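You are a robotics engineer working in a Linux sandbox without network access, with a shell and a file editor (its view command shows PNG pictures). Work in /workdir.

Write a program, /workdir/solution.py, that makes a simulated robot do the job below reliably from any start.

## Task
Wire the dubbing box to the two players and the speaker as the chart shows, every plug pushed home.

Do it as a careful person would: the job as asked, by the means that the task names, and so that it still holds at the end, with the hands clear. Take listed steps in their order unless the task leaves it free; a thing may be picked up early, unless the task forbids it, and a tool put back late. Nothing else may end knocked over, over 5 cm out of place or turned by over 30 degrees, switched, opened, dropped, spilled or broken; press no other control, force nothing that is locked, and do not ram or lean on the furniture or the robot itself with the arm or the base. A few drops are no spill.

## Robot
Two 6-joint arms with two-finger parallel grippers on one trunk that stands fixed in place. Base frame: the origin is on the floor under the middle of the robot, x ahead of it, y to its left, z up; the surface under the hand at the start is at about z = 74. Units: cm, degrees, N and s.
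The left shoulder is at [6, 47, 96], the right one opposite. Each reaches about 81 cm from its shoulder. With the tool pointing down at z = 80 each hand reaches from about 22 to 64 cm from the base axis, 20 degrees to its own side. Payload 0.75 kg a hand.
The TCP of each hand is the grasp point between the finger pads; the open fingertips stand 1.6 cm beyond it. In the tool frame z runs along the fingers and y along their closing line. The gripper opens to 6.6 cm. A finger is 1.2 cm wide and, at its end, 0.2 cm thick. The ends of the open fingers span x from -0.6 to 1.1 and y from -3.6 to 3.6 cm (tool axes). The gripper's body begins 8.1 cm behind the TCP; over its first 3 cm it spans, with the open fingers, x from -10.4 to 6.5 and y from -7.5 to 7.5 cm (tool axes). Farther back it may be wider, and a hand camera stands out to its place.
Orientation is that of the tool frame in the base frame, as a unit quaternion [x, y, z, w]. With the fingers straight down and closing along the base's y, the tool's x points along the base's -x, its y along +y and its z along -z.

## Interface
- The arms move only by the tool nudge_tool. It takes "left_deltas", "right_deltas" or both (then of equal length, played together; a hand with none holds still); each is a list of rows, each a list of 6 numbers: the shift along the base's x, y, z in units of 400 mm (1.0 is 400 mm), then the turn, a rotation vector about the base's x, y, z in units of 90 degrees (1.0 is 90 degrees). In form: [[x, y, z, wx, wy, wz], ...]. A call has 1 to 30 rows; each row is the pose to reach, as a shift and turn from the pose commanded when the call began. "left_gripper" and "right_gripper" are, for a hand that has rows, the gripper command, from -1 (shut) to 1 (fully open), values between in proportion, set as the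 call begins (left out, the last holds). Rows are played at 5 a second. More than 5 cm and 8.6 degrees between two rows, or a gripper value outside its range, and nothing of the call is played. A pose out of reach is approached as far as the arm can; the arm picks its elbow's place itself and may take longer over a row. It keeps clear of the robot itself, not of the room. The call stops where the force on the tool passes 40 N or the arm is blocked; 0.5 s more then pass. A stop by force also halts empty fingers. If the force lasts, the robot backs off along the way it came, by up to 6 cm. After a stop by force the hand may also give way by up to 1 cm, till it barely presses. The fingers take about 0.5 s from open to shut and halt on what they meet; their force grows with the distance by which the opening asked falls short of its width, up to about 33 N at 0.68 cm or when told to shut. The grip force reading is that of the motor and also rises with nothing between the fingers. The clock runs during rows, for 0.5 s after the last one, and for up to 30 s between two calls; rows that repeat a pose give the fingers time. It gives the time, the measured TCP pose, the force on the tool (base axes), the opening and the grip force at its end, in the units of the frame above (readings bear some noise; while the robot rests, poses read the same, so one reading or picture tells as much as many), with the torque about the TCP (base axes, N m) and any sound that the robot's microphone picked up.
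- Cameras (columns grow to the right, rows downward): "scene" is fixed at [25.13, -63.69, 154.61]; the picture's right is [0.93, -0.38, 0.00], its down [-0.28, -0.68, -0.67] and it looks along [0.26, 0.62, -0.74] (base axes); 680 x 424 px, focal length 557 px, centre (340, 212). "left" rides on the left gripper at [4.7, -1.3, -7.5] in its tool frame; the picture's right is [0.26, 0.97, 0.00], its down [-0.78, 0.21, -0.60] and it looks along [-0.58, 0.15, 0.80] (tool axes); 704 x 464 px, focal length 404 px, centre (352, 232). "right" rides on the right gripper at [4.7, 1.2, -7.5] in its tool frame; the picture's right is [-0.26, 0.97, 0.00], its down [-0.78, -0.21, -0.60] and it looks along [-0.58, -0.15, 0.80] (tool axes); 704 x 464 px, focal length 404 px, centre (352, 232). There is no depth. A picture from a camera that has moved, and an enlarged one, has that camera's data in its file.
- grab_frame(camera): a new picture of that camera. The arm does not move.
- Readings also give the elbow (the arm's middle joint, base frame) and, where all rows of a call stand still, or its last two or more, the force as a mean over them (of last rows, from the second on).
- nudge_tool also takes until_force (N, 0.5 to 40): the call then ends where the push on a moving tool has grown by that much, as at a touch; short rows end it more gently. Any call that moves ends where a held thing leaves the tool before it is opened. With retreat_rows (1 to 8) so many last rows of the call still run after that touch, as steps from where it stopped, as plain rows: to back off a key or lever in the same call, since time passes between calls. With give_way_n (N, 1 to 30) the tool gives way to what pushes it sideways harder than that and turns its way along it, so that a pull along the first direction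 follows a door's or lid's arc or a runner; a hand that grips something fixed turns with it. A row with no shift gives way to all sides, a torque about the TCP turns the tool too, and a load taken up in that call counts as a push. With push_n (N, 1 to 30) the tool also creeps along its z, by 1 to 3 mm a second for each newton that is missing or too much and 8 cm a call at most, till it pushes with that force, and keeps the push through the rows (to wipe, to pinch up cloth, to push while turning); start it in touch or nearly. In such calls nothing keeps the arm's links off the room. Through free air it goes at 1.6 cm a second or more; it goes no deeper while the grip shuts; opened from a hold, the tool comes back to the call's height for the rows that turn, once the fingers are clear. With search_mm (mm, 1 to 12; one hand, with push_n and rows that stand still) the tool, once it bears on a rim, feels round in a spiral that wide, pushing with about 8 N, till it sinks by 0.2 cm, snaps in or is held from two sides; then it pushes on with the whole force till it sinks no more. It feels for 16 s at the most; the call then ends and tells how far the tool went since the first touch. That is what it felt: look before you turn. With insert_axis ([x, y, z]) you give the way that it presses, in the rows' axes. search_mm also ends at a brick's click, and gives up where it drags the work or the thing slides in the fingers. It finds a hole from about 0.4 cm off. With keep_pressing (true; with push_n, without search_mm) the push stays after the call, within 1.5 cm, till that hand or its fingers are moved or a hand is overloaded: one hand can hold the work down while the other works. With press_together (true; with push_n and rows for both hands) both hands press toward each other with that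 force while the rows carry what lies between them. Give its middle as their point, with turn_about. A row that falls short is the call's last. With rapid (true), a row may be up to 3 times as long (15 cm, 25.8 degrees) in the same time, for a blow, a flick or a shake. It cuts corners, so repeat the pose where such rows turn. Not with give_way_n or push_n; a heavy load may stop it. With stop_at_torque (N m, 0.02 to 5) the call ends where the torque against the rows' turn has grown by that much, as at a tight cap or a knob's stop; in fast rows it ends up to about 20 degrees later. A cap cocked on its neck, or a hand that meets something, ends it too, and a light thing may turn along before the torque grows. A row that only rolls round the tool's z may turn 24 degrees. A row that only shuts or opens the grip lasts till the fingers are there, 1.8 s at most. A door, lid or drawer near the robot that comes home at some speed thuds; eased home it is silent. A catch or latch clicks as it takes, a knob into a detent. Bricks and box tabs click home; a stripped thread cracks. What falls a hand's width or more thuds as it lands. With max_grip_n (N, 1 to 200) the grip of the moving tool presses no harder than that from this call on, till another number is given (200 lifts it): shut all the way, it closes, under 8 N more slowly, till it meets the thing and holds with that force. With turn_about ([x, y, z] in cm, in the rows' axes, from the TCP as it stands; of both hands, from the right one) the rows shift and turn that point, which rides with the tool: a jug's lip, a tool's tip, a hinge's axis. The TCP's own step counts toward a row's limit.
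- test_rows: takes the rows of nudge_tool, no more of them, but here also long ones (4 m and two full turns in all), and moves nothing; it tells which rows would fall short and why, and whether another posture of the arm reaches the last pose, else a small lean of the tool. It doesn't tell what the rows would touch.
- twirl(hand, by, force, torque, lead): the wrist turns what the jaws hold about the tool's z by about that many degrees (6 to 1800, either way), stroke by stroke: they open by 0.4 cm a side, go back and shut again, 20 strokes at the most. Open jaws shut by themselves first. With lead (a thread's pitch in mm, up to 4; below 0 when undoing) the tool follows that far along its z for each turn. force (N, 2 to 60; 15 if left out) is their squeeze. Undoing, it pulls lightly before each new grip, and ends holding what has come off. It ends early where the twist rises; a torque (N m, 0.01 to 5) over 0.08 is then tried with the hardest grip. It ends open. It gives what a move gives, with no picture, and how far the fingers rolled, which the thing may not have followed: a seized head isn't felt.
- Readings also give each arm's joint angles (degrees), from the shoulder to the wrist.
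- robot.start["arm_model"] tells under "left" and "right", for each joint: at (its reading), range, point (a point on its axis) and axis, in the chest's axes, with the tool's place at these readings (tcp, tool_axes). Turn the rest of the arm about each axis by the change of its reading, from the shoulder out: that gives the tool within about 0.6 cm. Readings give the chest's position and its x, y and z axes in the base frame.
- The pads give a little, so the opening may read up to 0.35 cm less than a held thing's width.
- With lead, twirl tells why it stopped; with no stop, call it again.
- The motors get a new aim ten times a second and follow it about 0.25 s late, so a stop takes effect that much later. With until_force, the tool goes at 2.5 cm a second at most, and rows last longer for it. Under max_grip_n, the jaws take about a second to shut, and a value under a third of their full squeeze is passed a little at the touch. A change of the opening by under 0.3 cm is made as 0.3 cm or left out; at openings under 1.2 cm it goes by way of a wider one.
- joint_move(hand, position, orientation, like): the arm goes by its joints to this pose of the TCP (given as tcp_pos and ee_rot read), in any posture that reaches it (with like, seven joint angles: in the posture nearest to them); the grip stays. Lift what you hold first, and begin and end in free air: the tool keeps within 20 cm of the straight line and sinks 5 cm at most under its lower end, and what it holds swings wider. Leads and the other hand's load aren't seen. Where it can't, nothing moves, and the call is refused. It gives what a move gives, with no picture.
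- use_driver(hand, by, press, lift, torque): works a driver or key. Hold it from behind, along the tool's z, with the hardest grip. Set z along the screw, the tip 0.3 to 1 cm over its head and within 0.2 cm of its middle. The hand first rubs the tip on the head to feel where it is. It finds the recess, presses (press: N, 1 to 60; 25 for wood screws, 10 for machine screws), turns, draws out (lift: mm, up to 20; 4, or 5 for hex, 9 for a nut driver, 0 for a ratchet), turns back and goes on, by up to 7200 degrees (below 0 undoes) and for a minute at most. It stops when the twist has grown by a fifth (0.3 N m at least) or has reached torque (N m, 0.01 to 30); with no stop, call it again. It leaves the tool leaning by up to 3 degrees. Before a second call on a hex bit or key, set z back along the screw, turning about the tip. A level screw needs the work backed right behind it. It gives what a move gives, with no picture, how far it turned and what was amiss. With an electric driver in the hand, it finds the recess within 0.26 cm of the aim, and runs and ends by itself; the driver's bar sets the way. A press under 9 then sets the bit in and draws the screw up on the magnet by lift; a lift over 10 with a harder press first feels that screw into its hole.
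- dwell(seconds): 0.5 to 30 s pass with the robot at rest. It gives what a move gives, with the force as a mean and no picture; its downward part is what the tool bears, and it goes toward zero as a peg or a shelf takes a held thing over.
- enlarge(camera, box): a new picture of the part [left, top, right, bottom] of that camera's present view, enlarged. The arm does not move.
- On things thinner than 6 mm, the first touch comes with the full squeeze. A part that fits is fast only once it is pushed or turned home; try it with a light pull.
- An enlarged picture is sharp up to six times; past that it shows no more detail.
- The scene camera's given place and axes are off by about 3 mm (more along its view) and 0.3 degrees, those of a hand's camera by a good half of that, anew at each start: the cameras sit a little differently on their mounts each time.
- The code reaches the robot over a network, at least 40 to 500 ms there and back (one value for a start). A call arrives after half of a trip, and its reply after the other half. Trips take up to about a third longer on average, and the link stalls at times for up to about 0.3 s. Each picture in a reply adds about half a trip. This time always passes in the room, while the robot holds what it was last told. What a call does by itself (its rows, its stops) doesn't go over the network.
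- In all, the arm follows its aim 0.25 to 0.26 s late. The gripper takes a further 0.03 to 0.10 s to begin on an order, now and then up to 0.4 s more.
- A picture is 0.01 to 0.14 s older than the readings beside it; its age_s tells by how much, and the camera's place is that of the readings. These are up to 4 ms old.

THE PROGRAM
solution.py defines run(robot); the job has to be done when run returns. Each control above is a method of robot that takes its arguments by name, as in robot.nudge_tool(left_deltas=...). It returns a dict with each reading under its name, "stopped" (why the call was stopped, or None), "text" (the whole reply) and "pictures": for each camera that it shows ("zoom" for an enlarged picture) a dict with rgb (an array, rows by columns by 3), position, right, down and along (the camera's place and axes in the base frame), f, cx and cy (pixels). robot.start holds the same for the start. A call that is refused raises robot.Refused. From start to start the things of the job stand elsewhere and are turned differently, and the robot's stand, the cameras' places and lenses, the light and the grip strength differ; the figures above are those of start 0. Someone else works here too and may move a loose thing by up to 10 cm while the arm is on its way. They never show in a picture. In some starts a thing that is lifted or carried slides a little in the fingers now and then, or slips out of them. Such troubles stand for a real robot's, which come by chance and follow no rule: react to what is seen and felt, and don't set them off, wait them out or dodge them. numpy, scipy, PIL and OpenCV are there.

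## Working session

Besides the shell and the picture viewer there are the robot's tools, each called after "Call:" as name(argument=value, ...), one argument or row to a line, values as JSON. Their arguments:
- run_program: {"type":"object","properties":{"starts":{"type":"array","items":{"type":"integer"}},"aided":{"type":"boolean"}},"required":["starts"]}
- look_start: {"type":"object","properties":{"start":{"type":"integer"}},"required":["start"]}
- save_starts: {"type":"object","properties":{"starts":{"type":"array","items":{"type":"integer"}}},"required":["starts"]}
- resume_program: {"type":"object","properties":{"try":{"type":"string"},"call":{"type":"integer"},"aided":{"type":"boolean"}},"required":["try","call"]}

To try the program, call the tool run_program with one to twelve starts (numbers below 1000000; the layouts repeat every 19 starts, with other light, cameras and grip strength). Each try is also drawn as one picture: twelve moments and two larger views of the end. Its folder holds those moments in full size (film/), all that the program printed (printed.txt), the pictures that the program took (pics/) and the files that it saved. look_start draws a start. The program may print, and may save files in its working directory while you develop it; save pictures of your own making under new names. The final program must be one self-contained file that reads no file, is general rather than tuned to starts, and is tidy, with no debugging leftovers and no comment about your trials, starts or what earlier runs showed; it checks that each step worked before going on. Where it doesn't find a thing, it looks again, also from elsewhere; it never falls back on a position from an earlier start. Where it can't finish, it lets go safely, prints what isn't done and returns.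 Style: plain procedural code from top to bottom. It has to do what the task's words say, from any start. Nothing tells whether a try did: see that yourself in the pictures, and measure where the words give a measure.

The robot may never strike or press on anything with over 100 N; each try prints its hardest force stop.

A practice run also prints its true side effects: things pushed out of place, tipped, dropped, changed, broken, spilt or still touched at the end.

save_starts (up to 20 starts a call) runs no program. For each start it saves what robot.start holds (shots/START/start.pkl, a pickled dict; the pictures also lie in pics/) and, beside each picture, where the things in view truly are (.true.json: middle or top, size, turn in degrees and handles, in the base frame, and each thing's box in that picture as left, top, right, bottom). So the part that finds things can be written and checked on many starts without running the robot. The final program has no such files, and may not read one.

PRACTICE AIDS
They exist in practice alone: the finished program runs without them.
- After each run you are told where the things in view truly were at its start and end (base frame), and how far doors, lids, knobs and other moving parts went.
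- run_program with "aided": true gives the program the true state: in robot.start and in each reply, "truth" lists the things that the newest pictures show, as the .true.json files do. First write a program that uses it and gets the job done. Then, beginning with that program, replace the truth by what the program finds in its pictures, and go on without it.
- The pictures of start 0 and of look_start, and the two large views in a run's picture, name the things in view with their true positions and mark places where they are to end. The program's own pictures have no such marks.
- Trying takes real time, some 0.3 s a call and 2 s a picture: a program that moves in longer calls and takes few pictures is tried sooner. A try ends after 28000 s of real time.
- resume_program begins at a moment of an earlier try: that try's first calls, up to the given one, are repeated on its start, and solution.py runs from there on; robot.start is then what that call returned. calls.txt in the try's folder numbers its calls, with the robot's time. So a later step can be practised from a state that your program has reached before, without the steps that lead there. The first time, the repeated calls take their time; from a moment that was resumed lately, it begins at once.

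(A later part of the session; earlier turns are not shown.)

View /workdir/runs/002_start0/film.png

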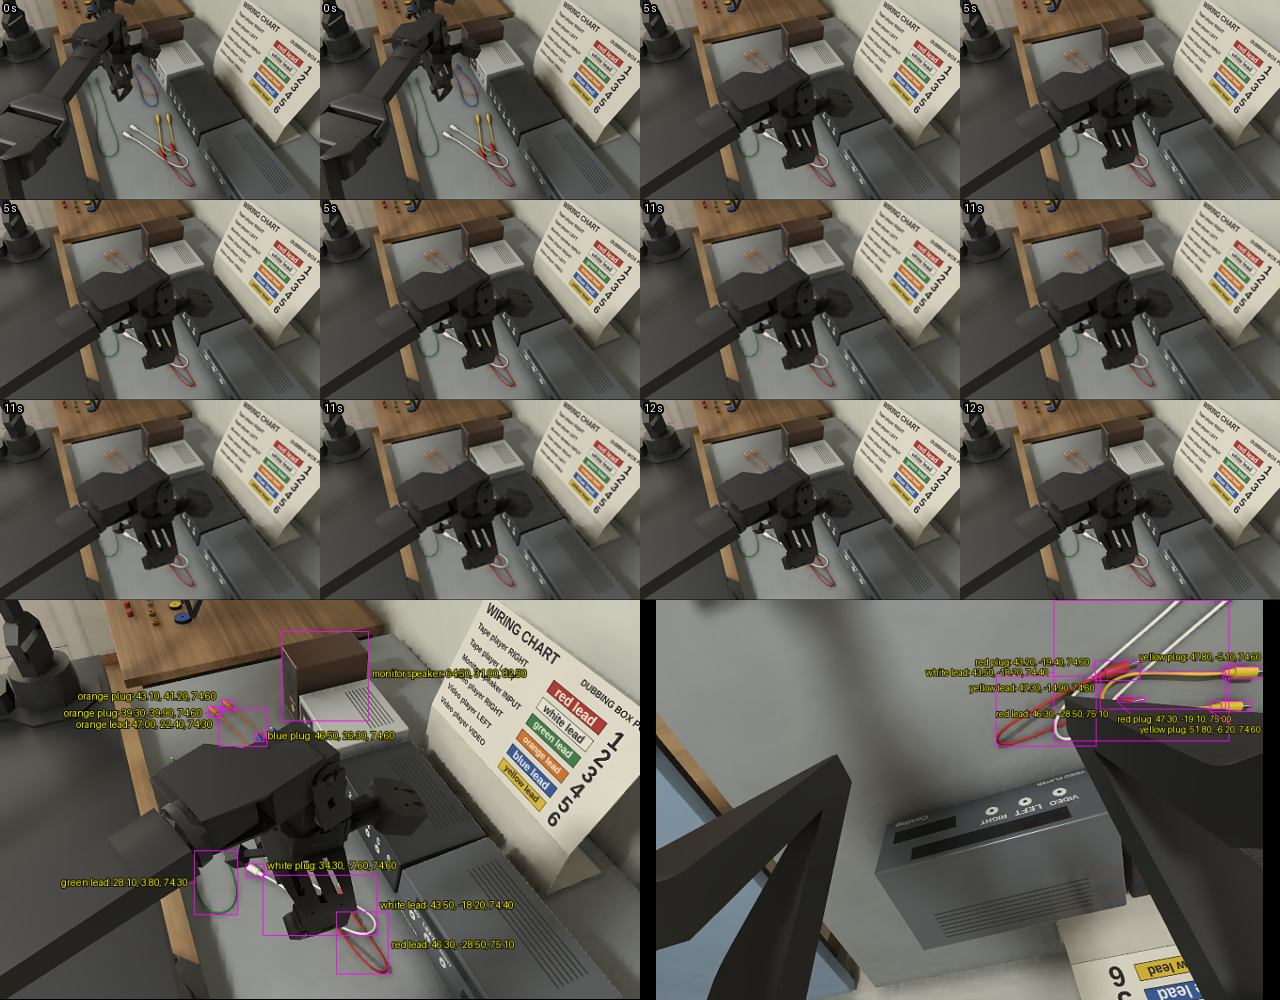

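```bash
cd /workdir
python3 -c "
import json,pickle,numpy as np
for s in range(20):
    d=pickle.load(open(f'shots/{s}/start.pkl','rb'))
    for c in ['scene','left','right']:
        p=d['pictures'][c]; e=[]
        for t in json.load(open(f'shots/{s}/pics/000_{c}.true.json'))['things']:
            if 'plug' in t['name'] and 'box' in t:
                b=t['box']
                if b[0]<=0 or b[1]<=0 or b[2]>=p['rgb'].shape[1]-1: continue
                v=np.array(t['centre'])-p['position']; z=v@p['along']
                u=np.array([p['cx']+p['f']*(v@p['right'])/z,p['cy']+p['f']*(v@p['down'])/z])
                e.append(np.array([b[0]+b[2],b[1]+b[3]])/2-u)
        if e: print(s,c,len(e),np.round(np.mean(e,0),1),np.round(np.std(e,0),1),end=' | ')
    print()
"
```

```text
0 scene 9 [ 2.  -1.8] [0.7 0.5] | 0 left 4 [8.9 4.6] [ 6.3 10.4] | 0 right 6 [ 4.9 21. ] [2.8 2.2] | 
1 scene 10 [0.3 0.3] [0.4 0.5] | 1 left 4 [23.7 18.4] [10.3  3. ] | 1 right 2 [-19.6 -12.3] [1.1 0.5] | 
2 scene 9 [-2.7  1.2] [0.3 0.3] | 2 left 3 [-3.5 -8.2] [0.8 0.3] | 2 right 4 [-19.5 -13.2] [3.1 2.5] | 
3 scene 10 [-0.2  0.2] [0.8 0.6] | 3 left 2 [-27.9  -4.6] [0.5 0.6] | 3 right 4 [16.6  2.4] [0.9 2.2] | 
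4 scene 10 [ 3.6 -1.2] [0.3 0.3] | 4 left 2 [-2.1 -3.7] [1.1 0.2] | 4 right 2 [-2.4 -5.5] [3.4 1.1] | 
5 scene 6 [2.2 4.2] [0.4 0.3] | 5 left 6 [-23.4  19.4] [ 2.8 18. ] | 5 right 4 [24.2 -2. ] [2.4 1. ] | 
6 scene 10 [ 0.7 -1.3] [0.3 0.2] | 6 left 2 [-14.3 -40.5] [3.  0.8] | 6 right 6 [ 0.3 -0.8] [0.9 0.7] | 
7 scene 9 [-0.3  0.5] [0.2 0.2] | 7 left 3 [ 6.8 -4.4] [ 3.6 11.9] | 7 right 6 [20.3 14.3] [2.3 2.1] | 
8 scene 10 [ 2.9 -4.1] [0.6 0.4] | 8 left 2 [-15.1 -13.4] [0.3 0.3] | 8 right 2 [-20.3  22. ] [1.6 1.7] | 
9 scene 8 [ 1.8 -0.3] [0.3 0.4] | 9 left 4 [  3.9 -11.5] [0.8 0.6] | 9 right 3 [ 22.  -14.7] [3.1 1.5] | 
10 scene 9 [ 3.4 -2.9] [0.3 0.3] | 10 left 3 [-12.    4.6] [0.8 2.1] | 10 right 6 [-3.9 26.4] [2.2 2.4] | 
11 scene 10 [ 0.4 -1.1] [0.5 0.3] | 11 left 5 [10.1 -4.3] [2.3 2.1] | 11 right 4 [ 10.1 -12.9] [0.9 1. ] | 
12 scene 10 [0.1 0.5] [0.4 0.3] | 12 left 2 [-20.2   2.8] [0.2 0.4] | 12 right 4 [ 7.4 19.6] [3.4 4.8] | 
13 scene 10 [-0.1 -0.6] [0.3 0.3] | 13 left 2 [13.9 -8.2] [4.9 0.1] | 13 right 2 [5.3 5. ] [0.3 0.4] | 
14 scene 10 [0.1 1.8] [0.4 0.3] | 14 left 2 [-1. -6.] [0.9 1.1] | 14 right 2 [-0.3 -0.7] [0.3 0.2] | 
15 scene 9 [ 0.5 -2.6] [0.5 0.3] | 15 left 2 [-14.1 -19.4] [0.6 0.8] | 15 right 5 [ -1.5 -17.1] [1.9 0.9] | 
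16 scene 10 [0.3 1.7] [0.6 0.9] | 16 left 3 [ 11.2 -22.8] [0.6 1.5] | 16 right 5 [26.4 -6.7] [0.7 1.8] | 
17 scene 10 [ 0.6 -3.3] [0.3 0.7] | 17 left 3 [-15.9  -3.1] [3.5 2.7] | 17 right 4 [  3.5 -13.3] [0.7 2.5] | 
18 scene 10 [-2.3  0. ] [0.3 0.6] | 18 left 2 [2.  4.1] [3.2 1.4] | 18 right 2 [-10.4   5.3] [0.4 0.5] | 
19 scene 10 [-2.3  1.5] [0.4 0.3] | 19 left 4 [10.  13.6] [5.6 3.1] | 19 right 6 [10.  19.6] [1.1 1.2] | 
```

```bash
cd /workdir; mkdir -p dev; cat > dev/lib.py <<'E'
import numpy as np, pickle, time
from scipy.spatial.transform import Rotation as Rot
def unit(v):
    v=np.asarray(v,float); return v/np.linalg.norm(v)
def rotm(v): return Rot.from_rotvec(v).as_matrix()
def rotv(M): return Rot.from_matrix(M).as_rotvec()
def tool_frame(yaw,pitch,roll=0.):
    """plug axis heading yaw, fingers leaning forward by pitch, rolled about the plug axis (positive: wrist to the right)"""
    return Rot.from_euler('ZXY',[yaw,roll,-pitch],degrees=True).as_matrix()@np.diag([-1.,1,-1])
SH={'left':np.array([6,47,96.]),'right':np.array([6,-47,96.])}
def ik(hand,p,R):
    W=p-19.97*R[:,2]-SH[hand]; r=np.hypot(W[0],W[1]); d=np.hypot(r,W[2])
    if d>60.5: return None
    az=np.arctan2(W[1],W[0])
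    up=np.arctan2(r,W[2])-np.arccos((30.58**2+d*d-900)/(2*30.58*d))
    fo=np.arctan2(r-30.58*np.sin(up),W[2]-30.58*np.cos(up))
    f=np.array([np.sin(fo)*np.cos(az),np.sin(fo)*np.sin(az),np.cos(fo)]); s=np.array([-np.sin(az),np.cos(az),0])
    a=unit(np.cross(f,R[:,2]))
    q5=np.arctan2(np.cross(s,a)@f,s@a); q6=np.arccos(f@R[:,2]); q7=np.arctan2(np.cross(a,R[:,1])@R[:,2],a@R[:,1])
    g=1 if hand=='right' else -1
    return np.degrees([g*az,up,fo-up,g*q5,q6,g*q7])+[0,-11.25,11.25,0,0,0]
class Rig:
    def __init__(s,robot):
        s.robot=robot; s.r=dict(robot.start); s.log=[]
    def upd(s,r,kind,**kw):
        s.r.update({k:v for k,v in r.items() if k!='pictures'})
        s.log.append(dict(kind=kind,r={k:v for k,v in s.r.items() if k not in('pictures','arm_model')},pics=r['pictures'],**kw)); return r
    def pose(s,h): return np.array(s.r[h+'_tcp_pos']),Rot.from_quat(s.r[h+'_ee_rot']).as_matrix()
    def nudge(s,h,rows,grip=None,**kw):
        rows=np.atleast_2d(np.array(rows,float))
        a={h+'_deltas':(rows/[40,40,40,np.pi/2,np.pi/2,np.pi/2]).tolist()}
        if grip is not None: a[h+'_gripper']=grip
        return s.upd(s.robot.nudge_tool(**a,**kw),'nudge',hand=h,rows=rows,kw=kw)
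    def move(s,h,p,R=None,step=3.,turn=7.,hold=0,**kw):
        p0,R0=s.pose(h)
        d=np.r_[np.array(p)-p0,rotv(R@R0.T) if R is not None else np.zeros(3)]
        n=int(np.ceil(max(np.linalg.norm(d[:3])/step,np.degrees(np.linalg.norm(d[3:]))/turn,1)))
        return s.nudge(h,[d*(i+1)/n for i in range(n)]+[d]*hold,**kw)
    def dwell(s,t): return s.upd(s.robot.dwell(seconds=t),'dwell')
    def grab(s,c): return s.upd(s.robot.grab_frame(camera=c),'grab',cam=c)['pictures'][c]
    def zoom(s,c,box): return s.upd(s.robot.enlarge(camera=c,box=[int(b) for b in box]),'zoom',cam=c)['pictures']['zoom']
    def save(s,n='log.pkl'): pickle.dump(dict(start=s.robot.start,log=s.log),open(n,'wb'))
def project(pic,X):
    v=np.asarray(X)-pic['position']; z=v@pic['along']
    return np.stack([pic['cx']+pic['f']*(v@pic['right'])/z,pic['cy']+pic['f']*(v@pic['down'])/z],-1)
E
cat > solution.py <<'E'
import sys; sys.path.insert(0,'/workdir/dev')
from lib import *
np.set_printoptions(precision=2,suppress=True,linewidth=200)
POSES=[(33,12,103,0,0,0),(28,15,100,0,0,0),(28,25,100,40,0,0),(35,35,98,90,0,0),(38,35,92,90,25,0),(30,20,92,45,25,0),(30,8,95,0,20,20),(33,0,92,0,25,35),(33,10,92,0,25,0),(30,20,95,0,10,0),(30,12,95,-45,10,0),(35,5,95,-80,0,0),(30,12,95,-45,10,0),(30,20,95,0,10,0),(33,10,92,0,25,0),(33,0,92,0,25,35),
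(42,0,85,0,25,30),(42,10,85,0,25,10),(42,20,85,0,25,0),(42,30,85,0,25,0),(42,20,85,0,25,0),(42,10,85,0,25,10),(42,0,85,0,25,30),(30,30,100,0,0,0)]
def run(robot):
    g=Rig(robot)
    g.move('left',[30,38,104],tool_frame(0,0))
    for h,sg in(('right',-1),('left',1)):
        for x,y,z,yaw,pitch,roll in POSES:
            p=np.array([x,sg*y,z],float); R=tool_frame(-sg*yaw,pitch,-sg*roll)
            r=g.move(h,p,R,hold=1)
            p1,R1=g.pose(h)
            print(h,p,p1-p,np.degrees(rotv(R1@R.T)),np.array(r[h+'_joint angles']),ik(h,p1,R1),r[h+'_force'],r['stopped'])
            g.grab(h)
        g.move(h,[25,sg*45,104],tool_frame(0,0))
    g.save()
E
python3 -c "
import solution as S
for h,sg in(('right',-1),):
  for x,y,z,yaw,pitch,roll in S.POSES: print(S.ik(h,S.np.array([x,sg*y,z],float),S.tool_frame(-sg*yaw,pitch,-sg*roll)))
"
```

```text
[52.35 16.43 73.78  0.   89.79 52.35]
[55.49  6.42 93.5   0.   80.08 55.49]
[ 45.    -7.81 110.43   0.    77.38   5.  ]
[ 22.48  -6.35 112.8    0.    73.54 -67.52]
[  6.35   1.33 120.33  29.35  58.97 -99.17]
[ 49.39  -6.44 129.51  -3.5   32.04   6.95]
[ 62.21   6.89 107.57 -13.84  39.68  74.42]
[ 63.12  19.03 102.27 -25.75  19.07  92.53]
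[ 63.36  16.67  98.84 -27.16  55.85  77.1 ]
[ 52.75   0.31 111.81  -9.    62.09  56.56]
[ 60.09  16.81  89.29  -9.92  76.72 107.61]
[ 55.38  32.63  63.25  -0.    84.12 135.38]
[ 60.09  16.81  89.29  -9.92  76.72 107.61]
[ 52.75   0.31 111.81  -9.    62.09  56.56]
[ 63.36  16.67  98.84 -27.16  55.85  77.1 ]
[ 63.12  19.03 102.27 -25.75  19.07  92.53]
[ 54.01  34.58  89.09 -13.62  18.74  72.24]
[ 50.85  27.21  97.58 -24.08  34.04  70.64]
[ 44.41  19.33 110.54 -30.5   35.65  67.18]
[ 31.67  10.4  124.9  -30.16  26.21  56.74]
[ 44.41  19.33 110.54 -30.5   35.65  67.18]
[ 50.85  27.21  97.58 -24.08  34.04  70.64]
[ 54.01  34.58  89.09 -13.62  18.74  72.24]
[ 35.31 -10.97 113.7    0.    77.27  35.31]
```

Call:
run_program(
  starts=[0,6,8],
  aided=true,
)

```text
start 0: the program ran to its end; ended at 161 s after 99 calls; force stops 0; side effects: none; picture: runs/003_start0/film.png
truly, at the start (base frame, cm): green lead middle [28.1, 3.8, 74.3]; green plug middle [26.6, 25.2, 74.6], turned 0.0 degrees; green plug middle [30.6, 25.1, 74.6], turned 0.0 degrees; white lead middle [43.5, -18.2, 74.4]; white plug middle [34.3, -7.6, 74.6], turned 33.0 degrees; white plug middle [37.7, -5.5, 74.6], turned 32.0 degrees; red lead middle [46.3, -28.5, 75.1]; red plug middle [43.2, -19.4, 74.6], turned 2.0 degrees; red plug middle [47.3, -19.1, 75.0], turned 42.0 degrees; yellow lead middle [47.3, -14.9, 74.6]; yellow plug middle [47.8, -5.1, 74.6], turned -15.0 degrees; yellow plug middle [51.8, -6.2, 74.6], turned -15.0 degrees; blue lead middle [49.2, 12.5, 74.5]; blue plug middle [46.5, 26.3, 74.6], turned 7.0 degrees; blue plug middle [50.5, 26.7, 74.6], turned 7.0 degrees; orange lead middle [47.0, 22.4, 74.3]
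truly, at the end (base frame, cm): green lead middle [28.1, 3.8, 74.3]; green plug middle [26.6, 25.2, 74.6], turned 0.0 degrees; green plug middle [30.6, 25.1, 74.6], turned 0.0 degrees; white lead middle [43.5, -18.2, 74.4]; white plug middle [34.3, -7.6, 74.6], turned 33.0 degrees; white plug middle [37.7, -5.5, 74.6], turned 32.0 degrees; red lead middle [46.3, -28.5, 75.1]; red plug middle [43.2, -19.4, 74.6], turned 2.0 degrees; red plug middle [47.3, -19.1, 75.0], turned 42.0 degrees; yellow lead middle [47.3, -14.9, 74.6]; yellow plug middle [47.8, -5.1, 74.6], turned -15.0 degrees; yellow plug middle [51.8, -6.2, 74.6], turned -15.0 degrees; blue lead middle [49.2, 12.5, 74.5]; blue plug middle [46.5, 26.3, 74.6], turned 7.0 degrees; blue plug middle [50.5, 26.7, 74.6], turned 7.0 degrees; orange lead middle [47.0, 22.4, 74.3]
  0.87] [-0.68 -0.91 -0.17] [ 53.9   0.1   0.  110.4  -9.3  62.8  57.5] [ 53.98   0.06 110.44  -9.44  62.78  57.7 ] [4.7, -6.5, -0.8] None
left [30. 12. 95.] [0.3  0.55 0.24] [ 0.45 -0.48 -0.48] [ 59.7  16.2   0.   89.8 -10.6  76.9 106.9] [ 59.68  16.15  89.89 -10.62  76.81 106.89] [-2.6, 6.8, -1.8] None
left [35.  5. 95.] [-0.38 -0.33 -0.29] [ 1.03 -0.33 -0.3 ] [ 56.3  33.3   0.   62.6  -0.9  84.7 136. ] [ 56.27  33.39  62.5   -0.85  84.77 136.05] [-6.5, 9.4, -1.6] None
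left [30. 12. 95.] [ 0.43  0.07 -0.34] [-0.06  1.24  1.37] [ 59.   17.8   0.   88.4  -8.7  77.2 107.4] [ 59.02  17.76  88.43  -8.76  77.2  107.51] [5.3, -7.9, 0.4] None
left [30. 20. 95.] [-0.18 -0.29  0.37] [-0.51  1.05 -0.73] [ 52.5   0.3   0.  111.   -7.4  63.   54.9] [ 52.58   0.3  110.93  -7.53  63.01  54.97] [4.2, -5.8, 0.4] None
left [33. 10. 92.] [-0.11  0.6   0.03] [-0.26  0.4  -0.41] [ 62.9  15.5   0.  100.5 -26.6  54.9  76.2] [ 62.87  15.49 100.44 -26.64  54.97  76.26] [-3.0, 6.8, 0.8] None
left [33.  0. 92.] [ 0.33 -0.21  0.16] [ 0.02 -0.48  1.  ] [ 63.3  19.5   0.  101.3 -28.2  19.9  95.3] [ 63.32  19.48 101.34 -28.32  19.89  95.52] [1.6, 0.4, 1.9] None
left [42.  0. 85.] [-0.5   0.11 -0.32] [-0.14  0.75 -0.35] [ 54.1  34.4   0.   90.  -11.5  18.3  70.4] [ 54.11  34.36  90.05 -11.72  18.21  70.68] [-5.9, 7.4, 2.6] None
left [42. 10. 85.] [-0.02 -0.4  -0.63] [ 0.3   0.28 -0.29] [ 51.1  28.5   0.   96.7 -23.9  34.1  70.4] [ 51.14  28.45  96.71 -24.01  34.07  70.57] [6.4, -7.7, -3.4] None
left [42. 20. 85.] [0.02 0.13 0.35] [-0.29  0.04 -0.3 ] [ 44.1  18.7   0.  110.7 -29.7  35.6  65.9] [ 44.1   18.66 110.77 -29.77  35.57  66.02] [4.8, -4.8, -4.3] None
left [42. 30. 85.] [-0.02 -0.03  0.33] [-0.34  0.18 -0.07] [ 31.5   9.9   0.  124.7 -28.5  26.6  55. ] [ 31.5    9.86 124.76 -28.64  26.56  55.16] [5.9, -5.0, -3.6] None
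left [42. 20. 85.] [0.1  0.48 0.2 ] [ 0.22 -0.65  0.05] [ 44.1  18.8   0.  111.2 -31.5  35.4  67.6] [ 44.09  18.68 111.36 -31.73  35.32  67.89] [-4.7, 4.5, 1.0] None
left [42. 10. 85.] [ 0.01  0.03 -0.09] [0.11 0.13 0.62] [ 50.9  27.4   0.   97.4 -24.2  34.4  71.3] [ 50.91  27.41  97.38 -24.28  34.42  71.38] [-5.4, 5.1, 1.9] None
left [42.  0. 85.] [ 0.23  0.02 -0.19] [ 0.06 -0.07  0.15] [ 53.8  35.    0.   88.7 -13.6  18.8  72.1] [ 53.84  34.98  88.77 -13.85  18.67  72.39] [-3.2, 4.1, 1.9] None
left [ 30.  30. 100.] [-0.19 -0.83  0.5 ] [-0.69  0.23 -0.11] [ 36.4 -10.6   0.  112.4   0.7  78.   36.1] [ 36.36 -10.69 112.45   0.71  78.03  36.1 ] [4.5, -5.2, 1.0] None

start 6: the program ran to its end; ended at 103 s after 99 calls; force stops 0; side effects: none; picture: runs/003_start6/film.png
truly, at the start (base frame, cm): green lead middle [28.9, -4.0, 74.0]; green plug middle [30.9, 17.3, 74.6], turned -10.0 degrees; green plug middle [34.8, 16.6, 74.6], turned -10.0 degrees; white lead middle [30.4, -49.6, 74.3]; white plug middle [29.3, -35.8, 74.6], turned -2.0 degrees; white plug middle [33.3, -36.0, 74.6], turned -2.0 degrees; red lead middle [51.8, -31.0, 74.5]; red plug middle [47.1, -22.6, 74.8], turned 23.0 degrees; red plug middle [51.0, -21.6, 74.6], turned 14.0 degrees; yellow lead middle [41.0, -43.4, 74.4]; yellow plug middle [39.7, -33.6, 74.8], turned 3.0 degrees; yellow plug middle [44.0, -34.1, 74.6], turned -8.0 degrees; blue lead middle [49.1, 11.6, 74.4]; blue plug middle [48.2, 25.8, 74.6], turned -5.0 degrees; blue plug middle [52.2, 25.5, 74.6], turned -5.0 degrees; orange lead middle [46.6, 5.4, 74.3]
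truly, at the end (base frame, cm): green lead middle [28.9, -4.0, 74.0]; green plug middle [30.9, 17.3, 74.6], turned -10.0 degrees; green plug middle [34.8, 16.6, 74.6], turned -10.0 degrees; white lead middle [30.4, -49.6, 74.3]; white plug middle [29.3, -35.8, 74.6], turned -2.0 degrees; white plug middle [33.3, -36.0, 74.6], turned -2.0 degrees; red lead middle [51.8, -31.0, 74.5]; red plug middle [47.1, -22.6, 74.8], turned 23.0 degrees; red plug middle [51.0, -21.6, 74.6], turned 14.0 degrees; yellow lead middle [41.0, -43.4, 74.4]; yellow plug middle [39.7, -33.6, 74.8], turned 3.0 degrees; yellow plug middle [44.0, -34.1, 74.6], turned -8.0 degrees; blue lead middle [49.1, 11.6, 74.4]; blue plug middle [48.2, 25.8, 74.6], turned -5.0 degrees; blue plug middle [52.2, 25.5, 74.6], turned -5.0 degrees; orange lead middle [46.6, 5.4, 74.3]
0.47] [-1.12 -0.33 -0.33] [ 53.6   0.2   0.  111.1  -8.6  62.   56.8] [ 53.56   0.1  111.15  -8.61  61.91  56.94] [3.6, -7.3, 0.6] None
left [30. 12. 95.] [0.07 0.61 0.2 ] [ 1.14 -0.7  -0.19] [ 60.1  16.2   0.   89.9 -11.   77.3 107.6] [ 60.14  16.22  89.94 -11.11  77.32 107.7 ] [-3.6, 8.5, -1.5] None
left [35.  5. 95.] [-0.37 -0.4  -0.1 ] [ 0.63 -0.22 -0.23] [ 56.2  33.2   0.   62.4  -0.5  84.7 136. ] [ 56.18  33.28  62.33  -0.54  84.79 136.  ] [-7.3, 10.5, -2.2] None
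left [30. 12. 95.] [ 0.61  0.18 -0.25] [-0.35  1.12  1.13] [ 58.7  17.5   0.   88.6  -8.7  76.9 107. ] [ 58.73  17.48  88.66  -8.75  76.85 107.03] [5.5, -9.4, -0.7] None
left [30. 20. 95.] [-0.19 -0.36  0.29] [-0.52  1.05 -0.62] [ 52.6   0.5   0.  110.9  -7.4  62.9  55. ] [ 52.66   0.45 110.91  -7.56  62.9   55.2 ] [5.5, -7.7, 0.3] None
left [33. 10. 92.] [-0.09  0.8   0.3 ] [ 0.05 -0.07 -0.22] [ 63.   15.1   0.  100.6 -27.2  55.5  76.7] [ 62.98  15.12 100.58 -27.24  55.46  76.66] [-1.9, 6.5, 0.6] None
left [33.  0. 92.] [ 0.4  -0.3   0.41] [-0.2  -0.66  0.89] [ 63.2  19.4   0.  101.1 -27.8  19.8  94.8] [ 63.28  19.36 101.12 -28.12  19.89  95.17] [1.4, -0.3, 4.3] None
left [42.  0. 85.] [-0.73 -0.13 -0.66] [ 0.13  0.86 -0.45] [ 54.5  34.9   0.   89.7 -12.3  18.4  71.4] [ 54.5   34.87  89.73 -12.38  18.36  71.5 ] [-7.1, 7.4, 3.1] None
left [42. 10. 85.] [ 0.09 -0.13 -0.99] [ 0.3   0.28 -0.29] [ 50.8  28.6   0.   97.2 -24.   33.3  70.3] [ 50.81  28.63  97.24 -24.26  33.32  70.64] [3.8, -6.4, -4.0] None
left [42. 20. 85.] [-0.05 -0.13  0.63] [-0.56  0.18 -0.12] [ 44.3  18.5   0.  110.3 -28.8  36.2  65.4] [ 44.34  18.48 110.33 -29.09  36.09  65.78] [5.8, -6.1, -3.2] None
left [42. 30. 85.] [0.12 0.11 0.28] [-0.22  0.18 -0.05] [ 31.3  10.1   0.  124.6 -28.7  26.6  54.9] [ 31.22  10.03 124.64 -28.68  26.52  54.92] [5.8, -5.3, -2.2] None
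left [42. 20. 85.] [0.07 0.87 0.16] [ 0.3  -0.54 -0.29] [ 43.6  18.3   0.  112.  -31.4  34.9  66.9] [ 43.64  18.29 112.06 -31.6   34.85  67.14] [-5.7, 6.3, 1.9] None
left [42. 10. 85.] [ 0.03 -0.15 -0.47] [0.61 0.01 0.5 ] [ 51.2  28.2   0.   96.8 -24.8  34.7  71.7] [ 51.19  28.18  96.87 -24.97  34.61  71.92] [-5.7, 8.0, 1.1] None
left [42.  0. 85.] [ 0.2   0.19 -0.05] [-0.04 -0.11  0.51] [ 53.8  34.5   0.   89.3 -14.3  18.6  73.2] [ 53.83  34.58  89.26 -14.59  18.56  73.4 ] [-5.6, 7.0, 2.2] None
left [ 30.  30. 100.] [ 0.01 -1.17  0.77] [-1.15  0.34  0.  ] [ 36.4 -10.1   0.  111.4   1.1  78.5  36.1] [ 36.37 -10.24 111.46   1.15  78.38  36.14] [3.1, -3.4, 1.0] None

start 8: the program ran to its end; ended at 105 s after 99 calls; force stops 0; side effects: none; picture: runs/003_start8/film.png
truly, at the start (base frame, cm): green lead middle [22.9, 1.3, 74.3]; green plug middle [20.4, 22.6, 74.6], turned 3.0 degrees; green plug middle [24.4, 22.8, 74.6], turned 3.0 degrees; white lead middle [27.9, -37.4, 74.3]; white plug middle [22.8, -24.4, 74.6], turned 13.0 degrees; white plug middle [26.7, -23.5, 74.6], turned 12.0 degrees; red lead middle [34.9, -32.9, 74.7]; red plug middle [33.6, -23.2, 74.7], turned -6.0 degrees; red plug middle [37.6, -23.9, 74.6], turned -10.0 degrees; yellow lead middle [26.8, -42.4, 74.4]; yellow plug middle [22.6, -33.1, 74.9], turned 28.0 degrees; yellow plug middle [27.0, -33.1, 74.6], turned 9.0 degrees; blue lead middle [45.5, 9.1, 74.3]; blue plug middle [41.4, 22.7, 74.6], turned 9.0 degrees; blue plug middle [45.4, 23.4, 74.6], turned 9.0 degrees; orange lead middle [31.4, 7.8, 74.3]
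truly, at the end (base frame, cm): green lead middle [22.9, 1.3, 74.3]; green plug middle [20.4, 22.6, 74.6], turned 3.0 degrees; green plug middle [24.4, 22.8, 74.6], turned 3.0 degrees; white lead middle [27.9, -37.4, 74.3]; white plug middle [22.8, -24.4, 74.6], turned 13.0 degrees; white plug middle [26.7, -23.5, 74.6], turned 12.0 degrees; red lead middle [34.9, -32.9, 74.7]; red plug middle [33.6, -23.2, 74.7], turned -6.0 degrees; red plug middle [37.6, -23.9, 74.6], turned -10.0 degrees; yellow lead middle [26.8, -42.4, 74.4]; yellow plug middle [22.6, -33.1, 74.9], turned 28.0 degrees; yellow plug middle [27.0, -33.1, 74.6], turned 9.0 degrees; blue lead middle [45.5, 9.1, 74.3]; blue plug middle [41.4, 22.7, 74.6], turned 9.0 degrees; blue plug middle [45.4, 23.4, 74.6], turned 9.0 degrees; orange lead middle [31.4, 7.8, 74.3]
1] [-1.05 -0.55  0.14] [ 53.2  -0.2   0.  110.7  -8.9  62.7  57. ] [ 53.16  -0.25 110.69  -8.81  62.65  56.98] [3.3, -6.9, 0.3] None
left [30. 12. 95.] [0.08 0.44 0.14] [ 0.79 -0.47 -0.24] [ 60.1  16.5   0.   89.7 -10.7  77.2 107.5] [ 60.07  16.4   89.74 -10.73  77.13 107.5 ] [-4.0, 7.5, -1.3] None
left [35.  5. 95.] [-0.34 -0.27 -0.29] [ 1.19 -0.35 -0.55] [ 56.2  33.4   0.   62.5  -0.9  84.8 135.8] [ 56.24  33.43  62.44  -0.96  84.92 135.78] [-6.7, 10.1, -1.7] None
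left [30. 12. 95.] [ 0.63  0.03 -0.18] [-0.45  1.34  1.09] [ 58.7  17.7   0.   88.1  -8.5  77.2 106.8] [ 58.7   17.71  88.15  -8.51  77.15 106.85] [5.2, -8.6, 0.6] None
left [30. 20. 95.] [-0.27 -0.18  0.3 ] [-0.8   1.05 -0.07] [ 52.5   0.    0.  111.4  -7.5  62.7  55.5] [ 52.52   0.01 111.43  -7.43  62.65  55.6 ] [3.5, -7.2, 0.0] None
left [33. 10. 92.] [-0.21  0.41 -0.13] [ 0.51 -0.07 -0.71] [ 63.4  16.1   0.  100.  -27.4  55.5  76.7] [ 63.43  16.08 100.05 -27.49  55.48  76.72] [-3.1, 7.2, -0.1] None
left [33.  0. 92.] [ 0.15 -0.24  0.33] [-0.44 -0.61  0.33] [ 63.3  19.1   0.  101.8 -27.5  19.1  94.4] [ 63.31  19.08 101.83 -27.74  19.1   94.61] [0.8, -0.8, 3.6] None
left [42.  0. 85.] [-0.29  0.41 -0.34] [0.12 0.91 0.15] [ 53.8  34.3   0.   90.2 -11.9  18.5  71. ] [ 53.82  34.27  90.11 -11.97  18.57  71.04] [-6.4, 7.3, 1.5] None
left [42. 10. 85.] [ 0.08 -0.32 -0.9 ] [ 0.17  0.65 -0.24] [ 50.9  28.8   0.   96.7 -23.3  33.8  69.9] [ 50.83  28.76  96.67 -23.37  33.77  69.99] [5.5, -7.7, -4.1] None
left [42. 20. 85.] [ 0.15 -0.1   0.46] [-0.22 -0.18 -0.05] [ 44.3  18.9   0.  110.2 -29.9  36.   66.5] [ 44.34  18.92 110.14 -30.05  36.03  66.56] [5.8, -5.6, -3.4] None
left [42. 30. 85.] [-0.11  0.06  0.42] [-0.45 -0.18 -0.1 ] [ 31.5   9.4   0.  125.3 -29.2  26.2  55.7] [ 31.5    9.46 125.27 -29.27  26.17  55.77] [6.1, -4.0, -4.2] None
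left [42. 20. 85.] [-0.2   0.29  0.46] [ 0.55  0.04 -0.35] [ 44.4  18.4   0.  110.9 -30.3  36.4  66.3] [ 44.43  18.39 110.94 -30.3   36.45  66.32] [-4.6, 6.2, 1.7] None
left [42. 10. 85.] [ 0.14  0.01 -0.26] [ 0.37 -0.62  0.03] [ 50.9  27.6   0.   97.6 -25.3  33.7  71.6] [ 51.    27.65  97.58 -25.65  33.79  71.94] [-5.7, 6.6, 2.0] None
left [42.  0. 85.] [ 0.02  0.26 -0.41] [0.29 0.41 0.56] [ 53.9  34.8   0.   89.3 -13.9  18.8  72.9] [ 53.9   34.82  89.33 -14.04  18.8   73.08] [-5.1, 7.3, 2.9] None
left [ 30.  30. 100.] [ 0.32 -0.86  0.66] [-1.15  0.23  0.34] [ 35.6 -10.1   0.  111.6   1.1  78.   35.8] [ 35.59 -10.13 111.57   1.09  78.08  35.71] [5.7, -5.8, 1.2] None
```

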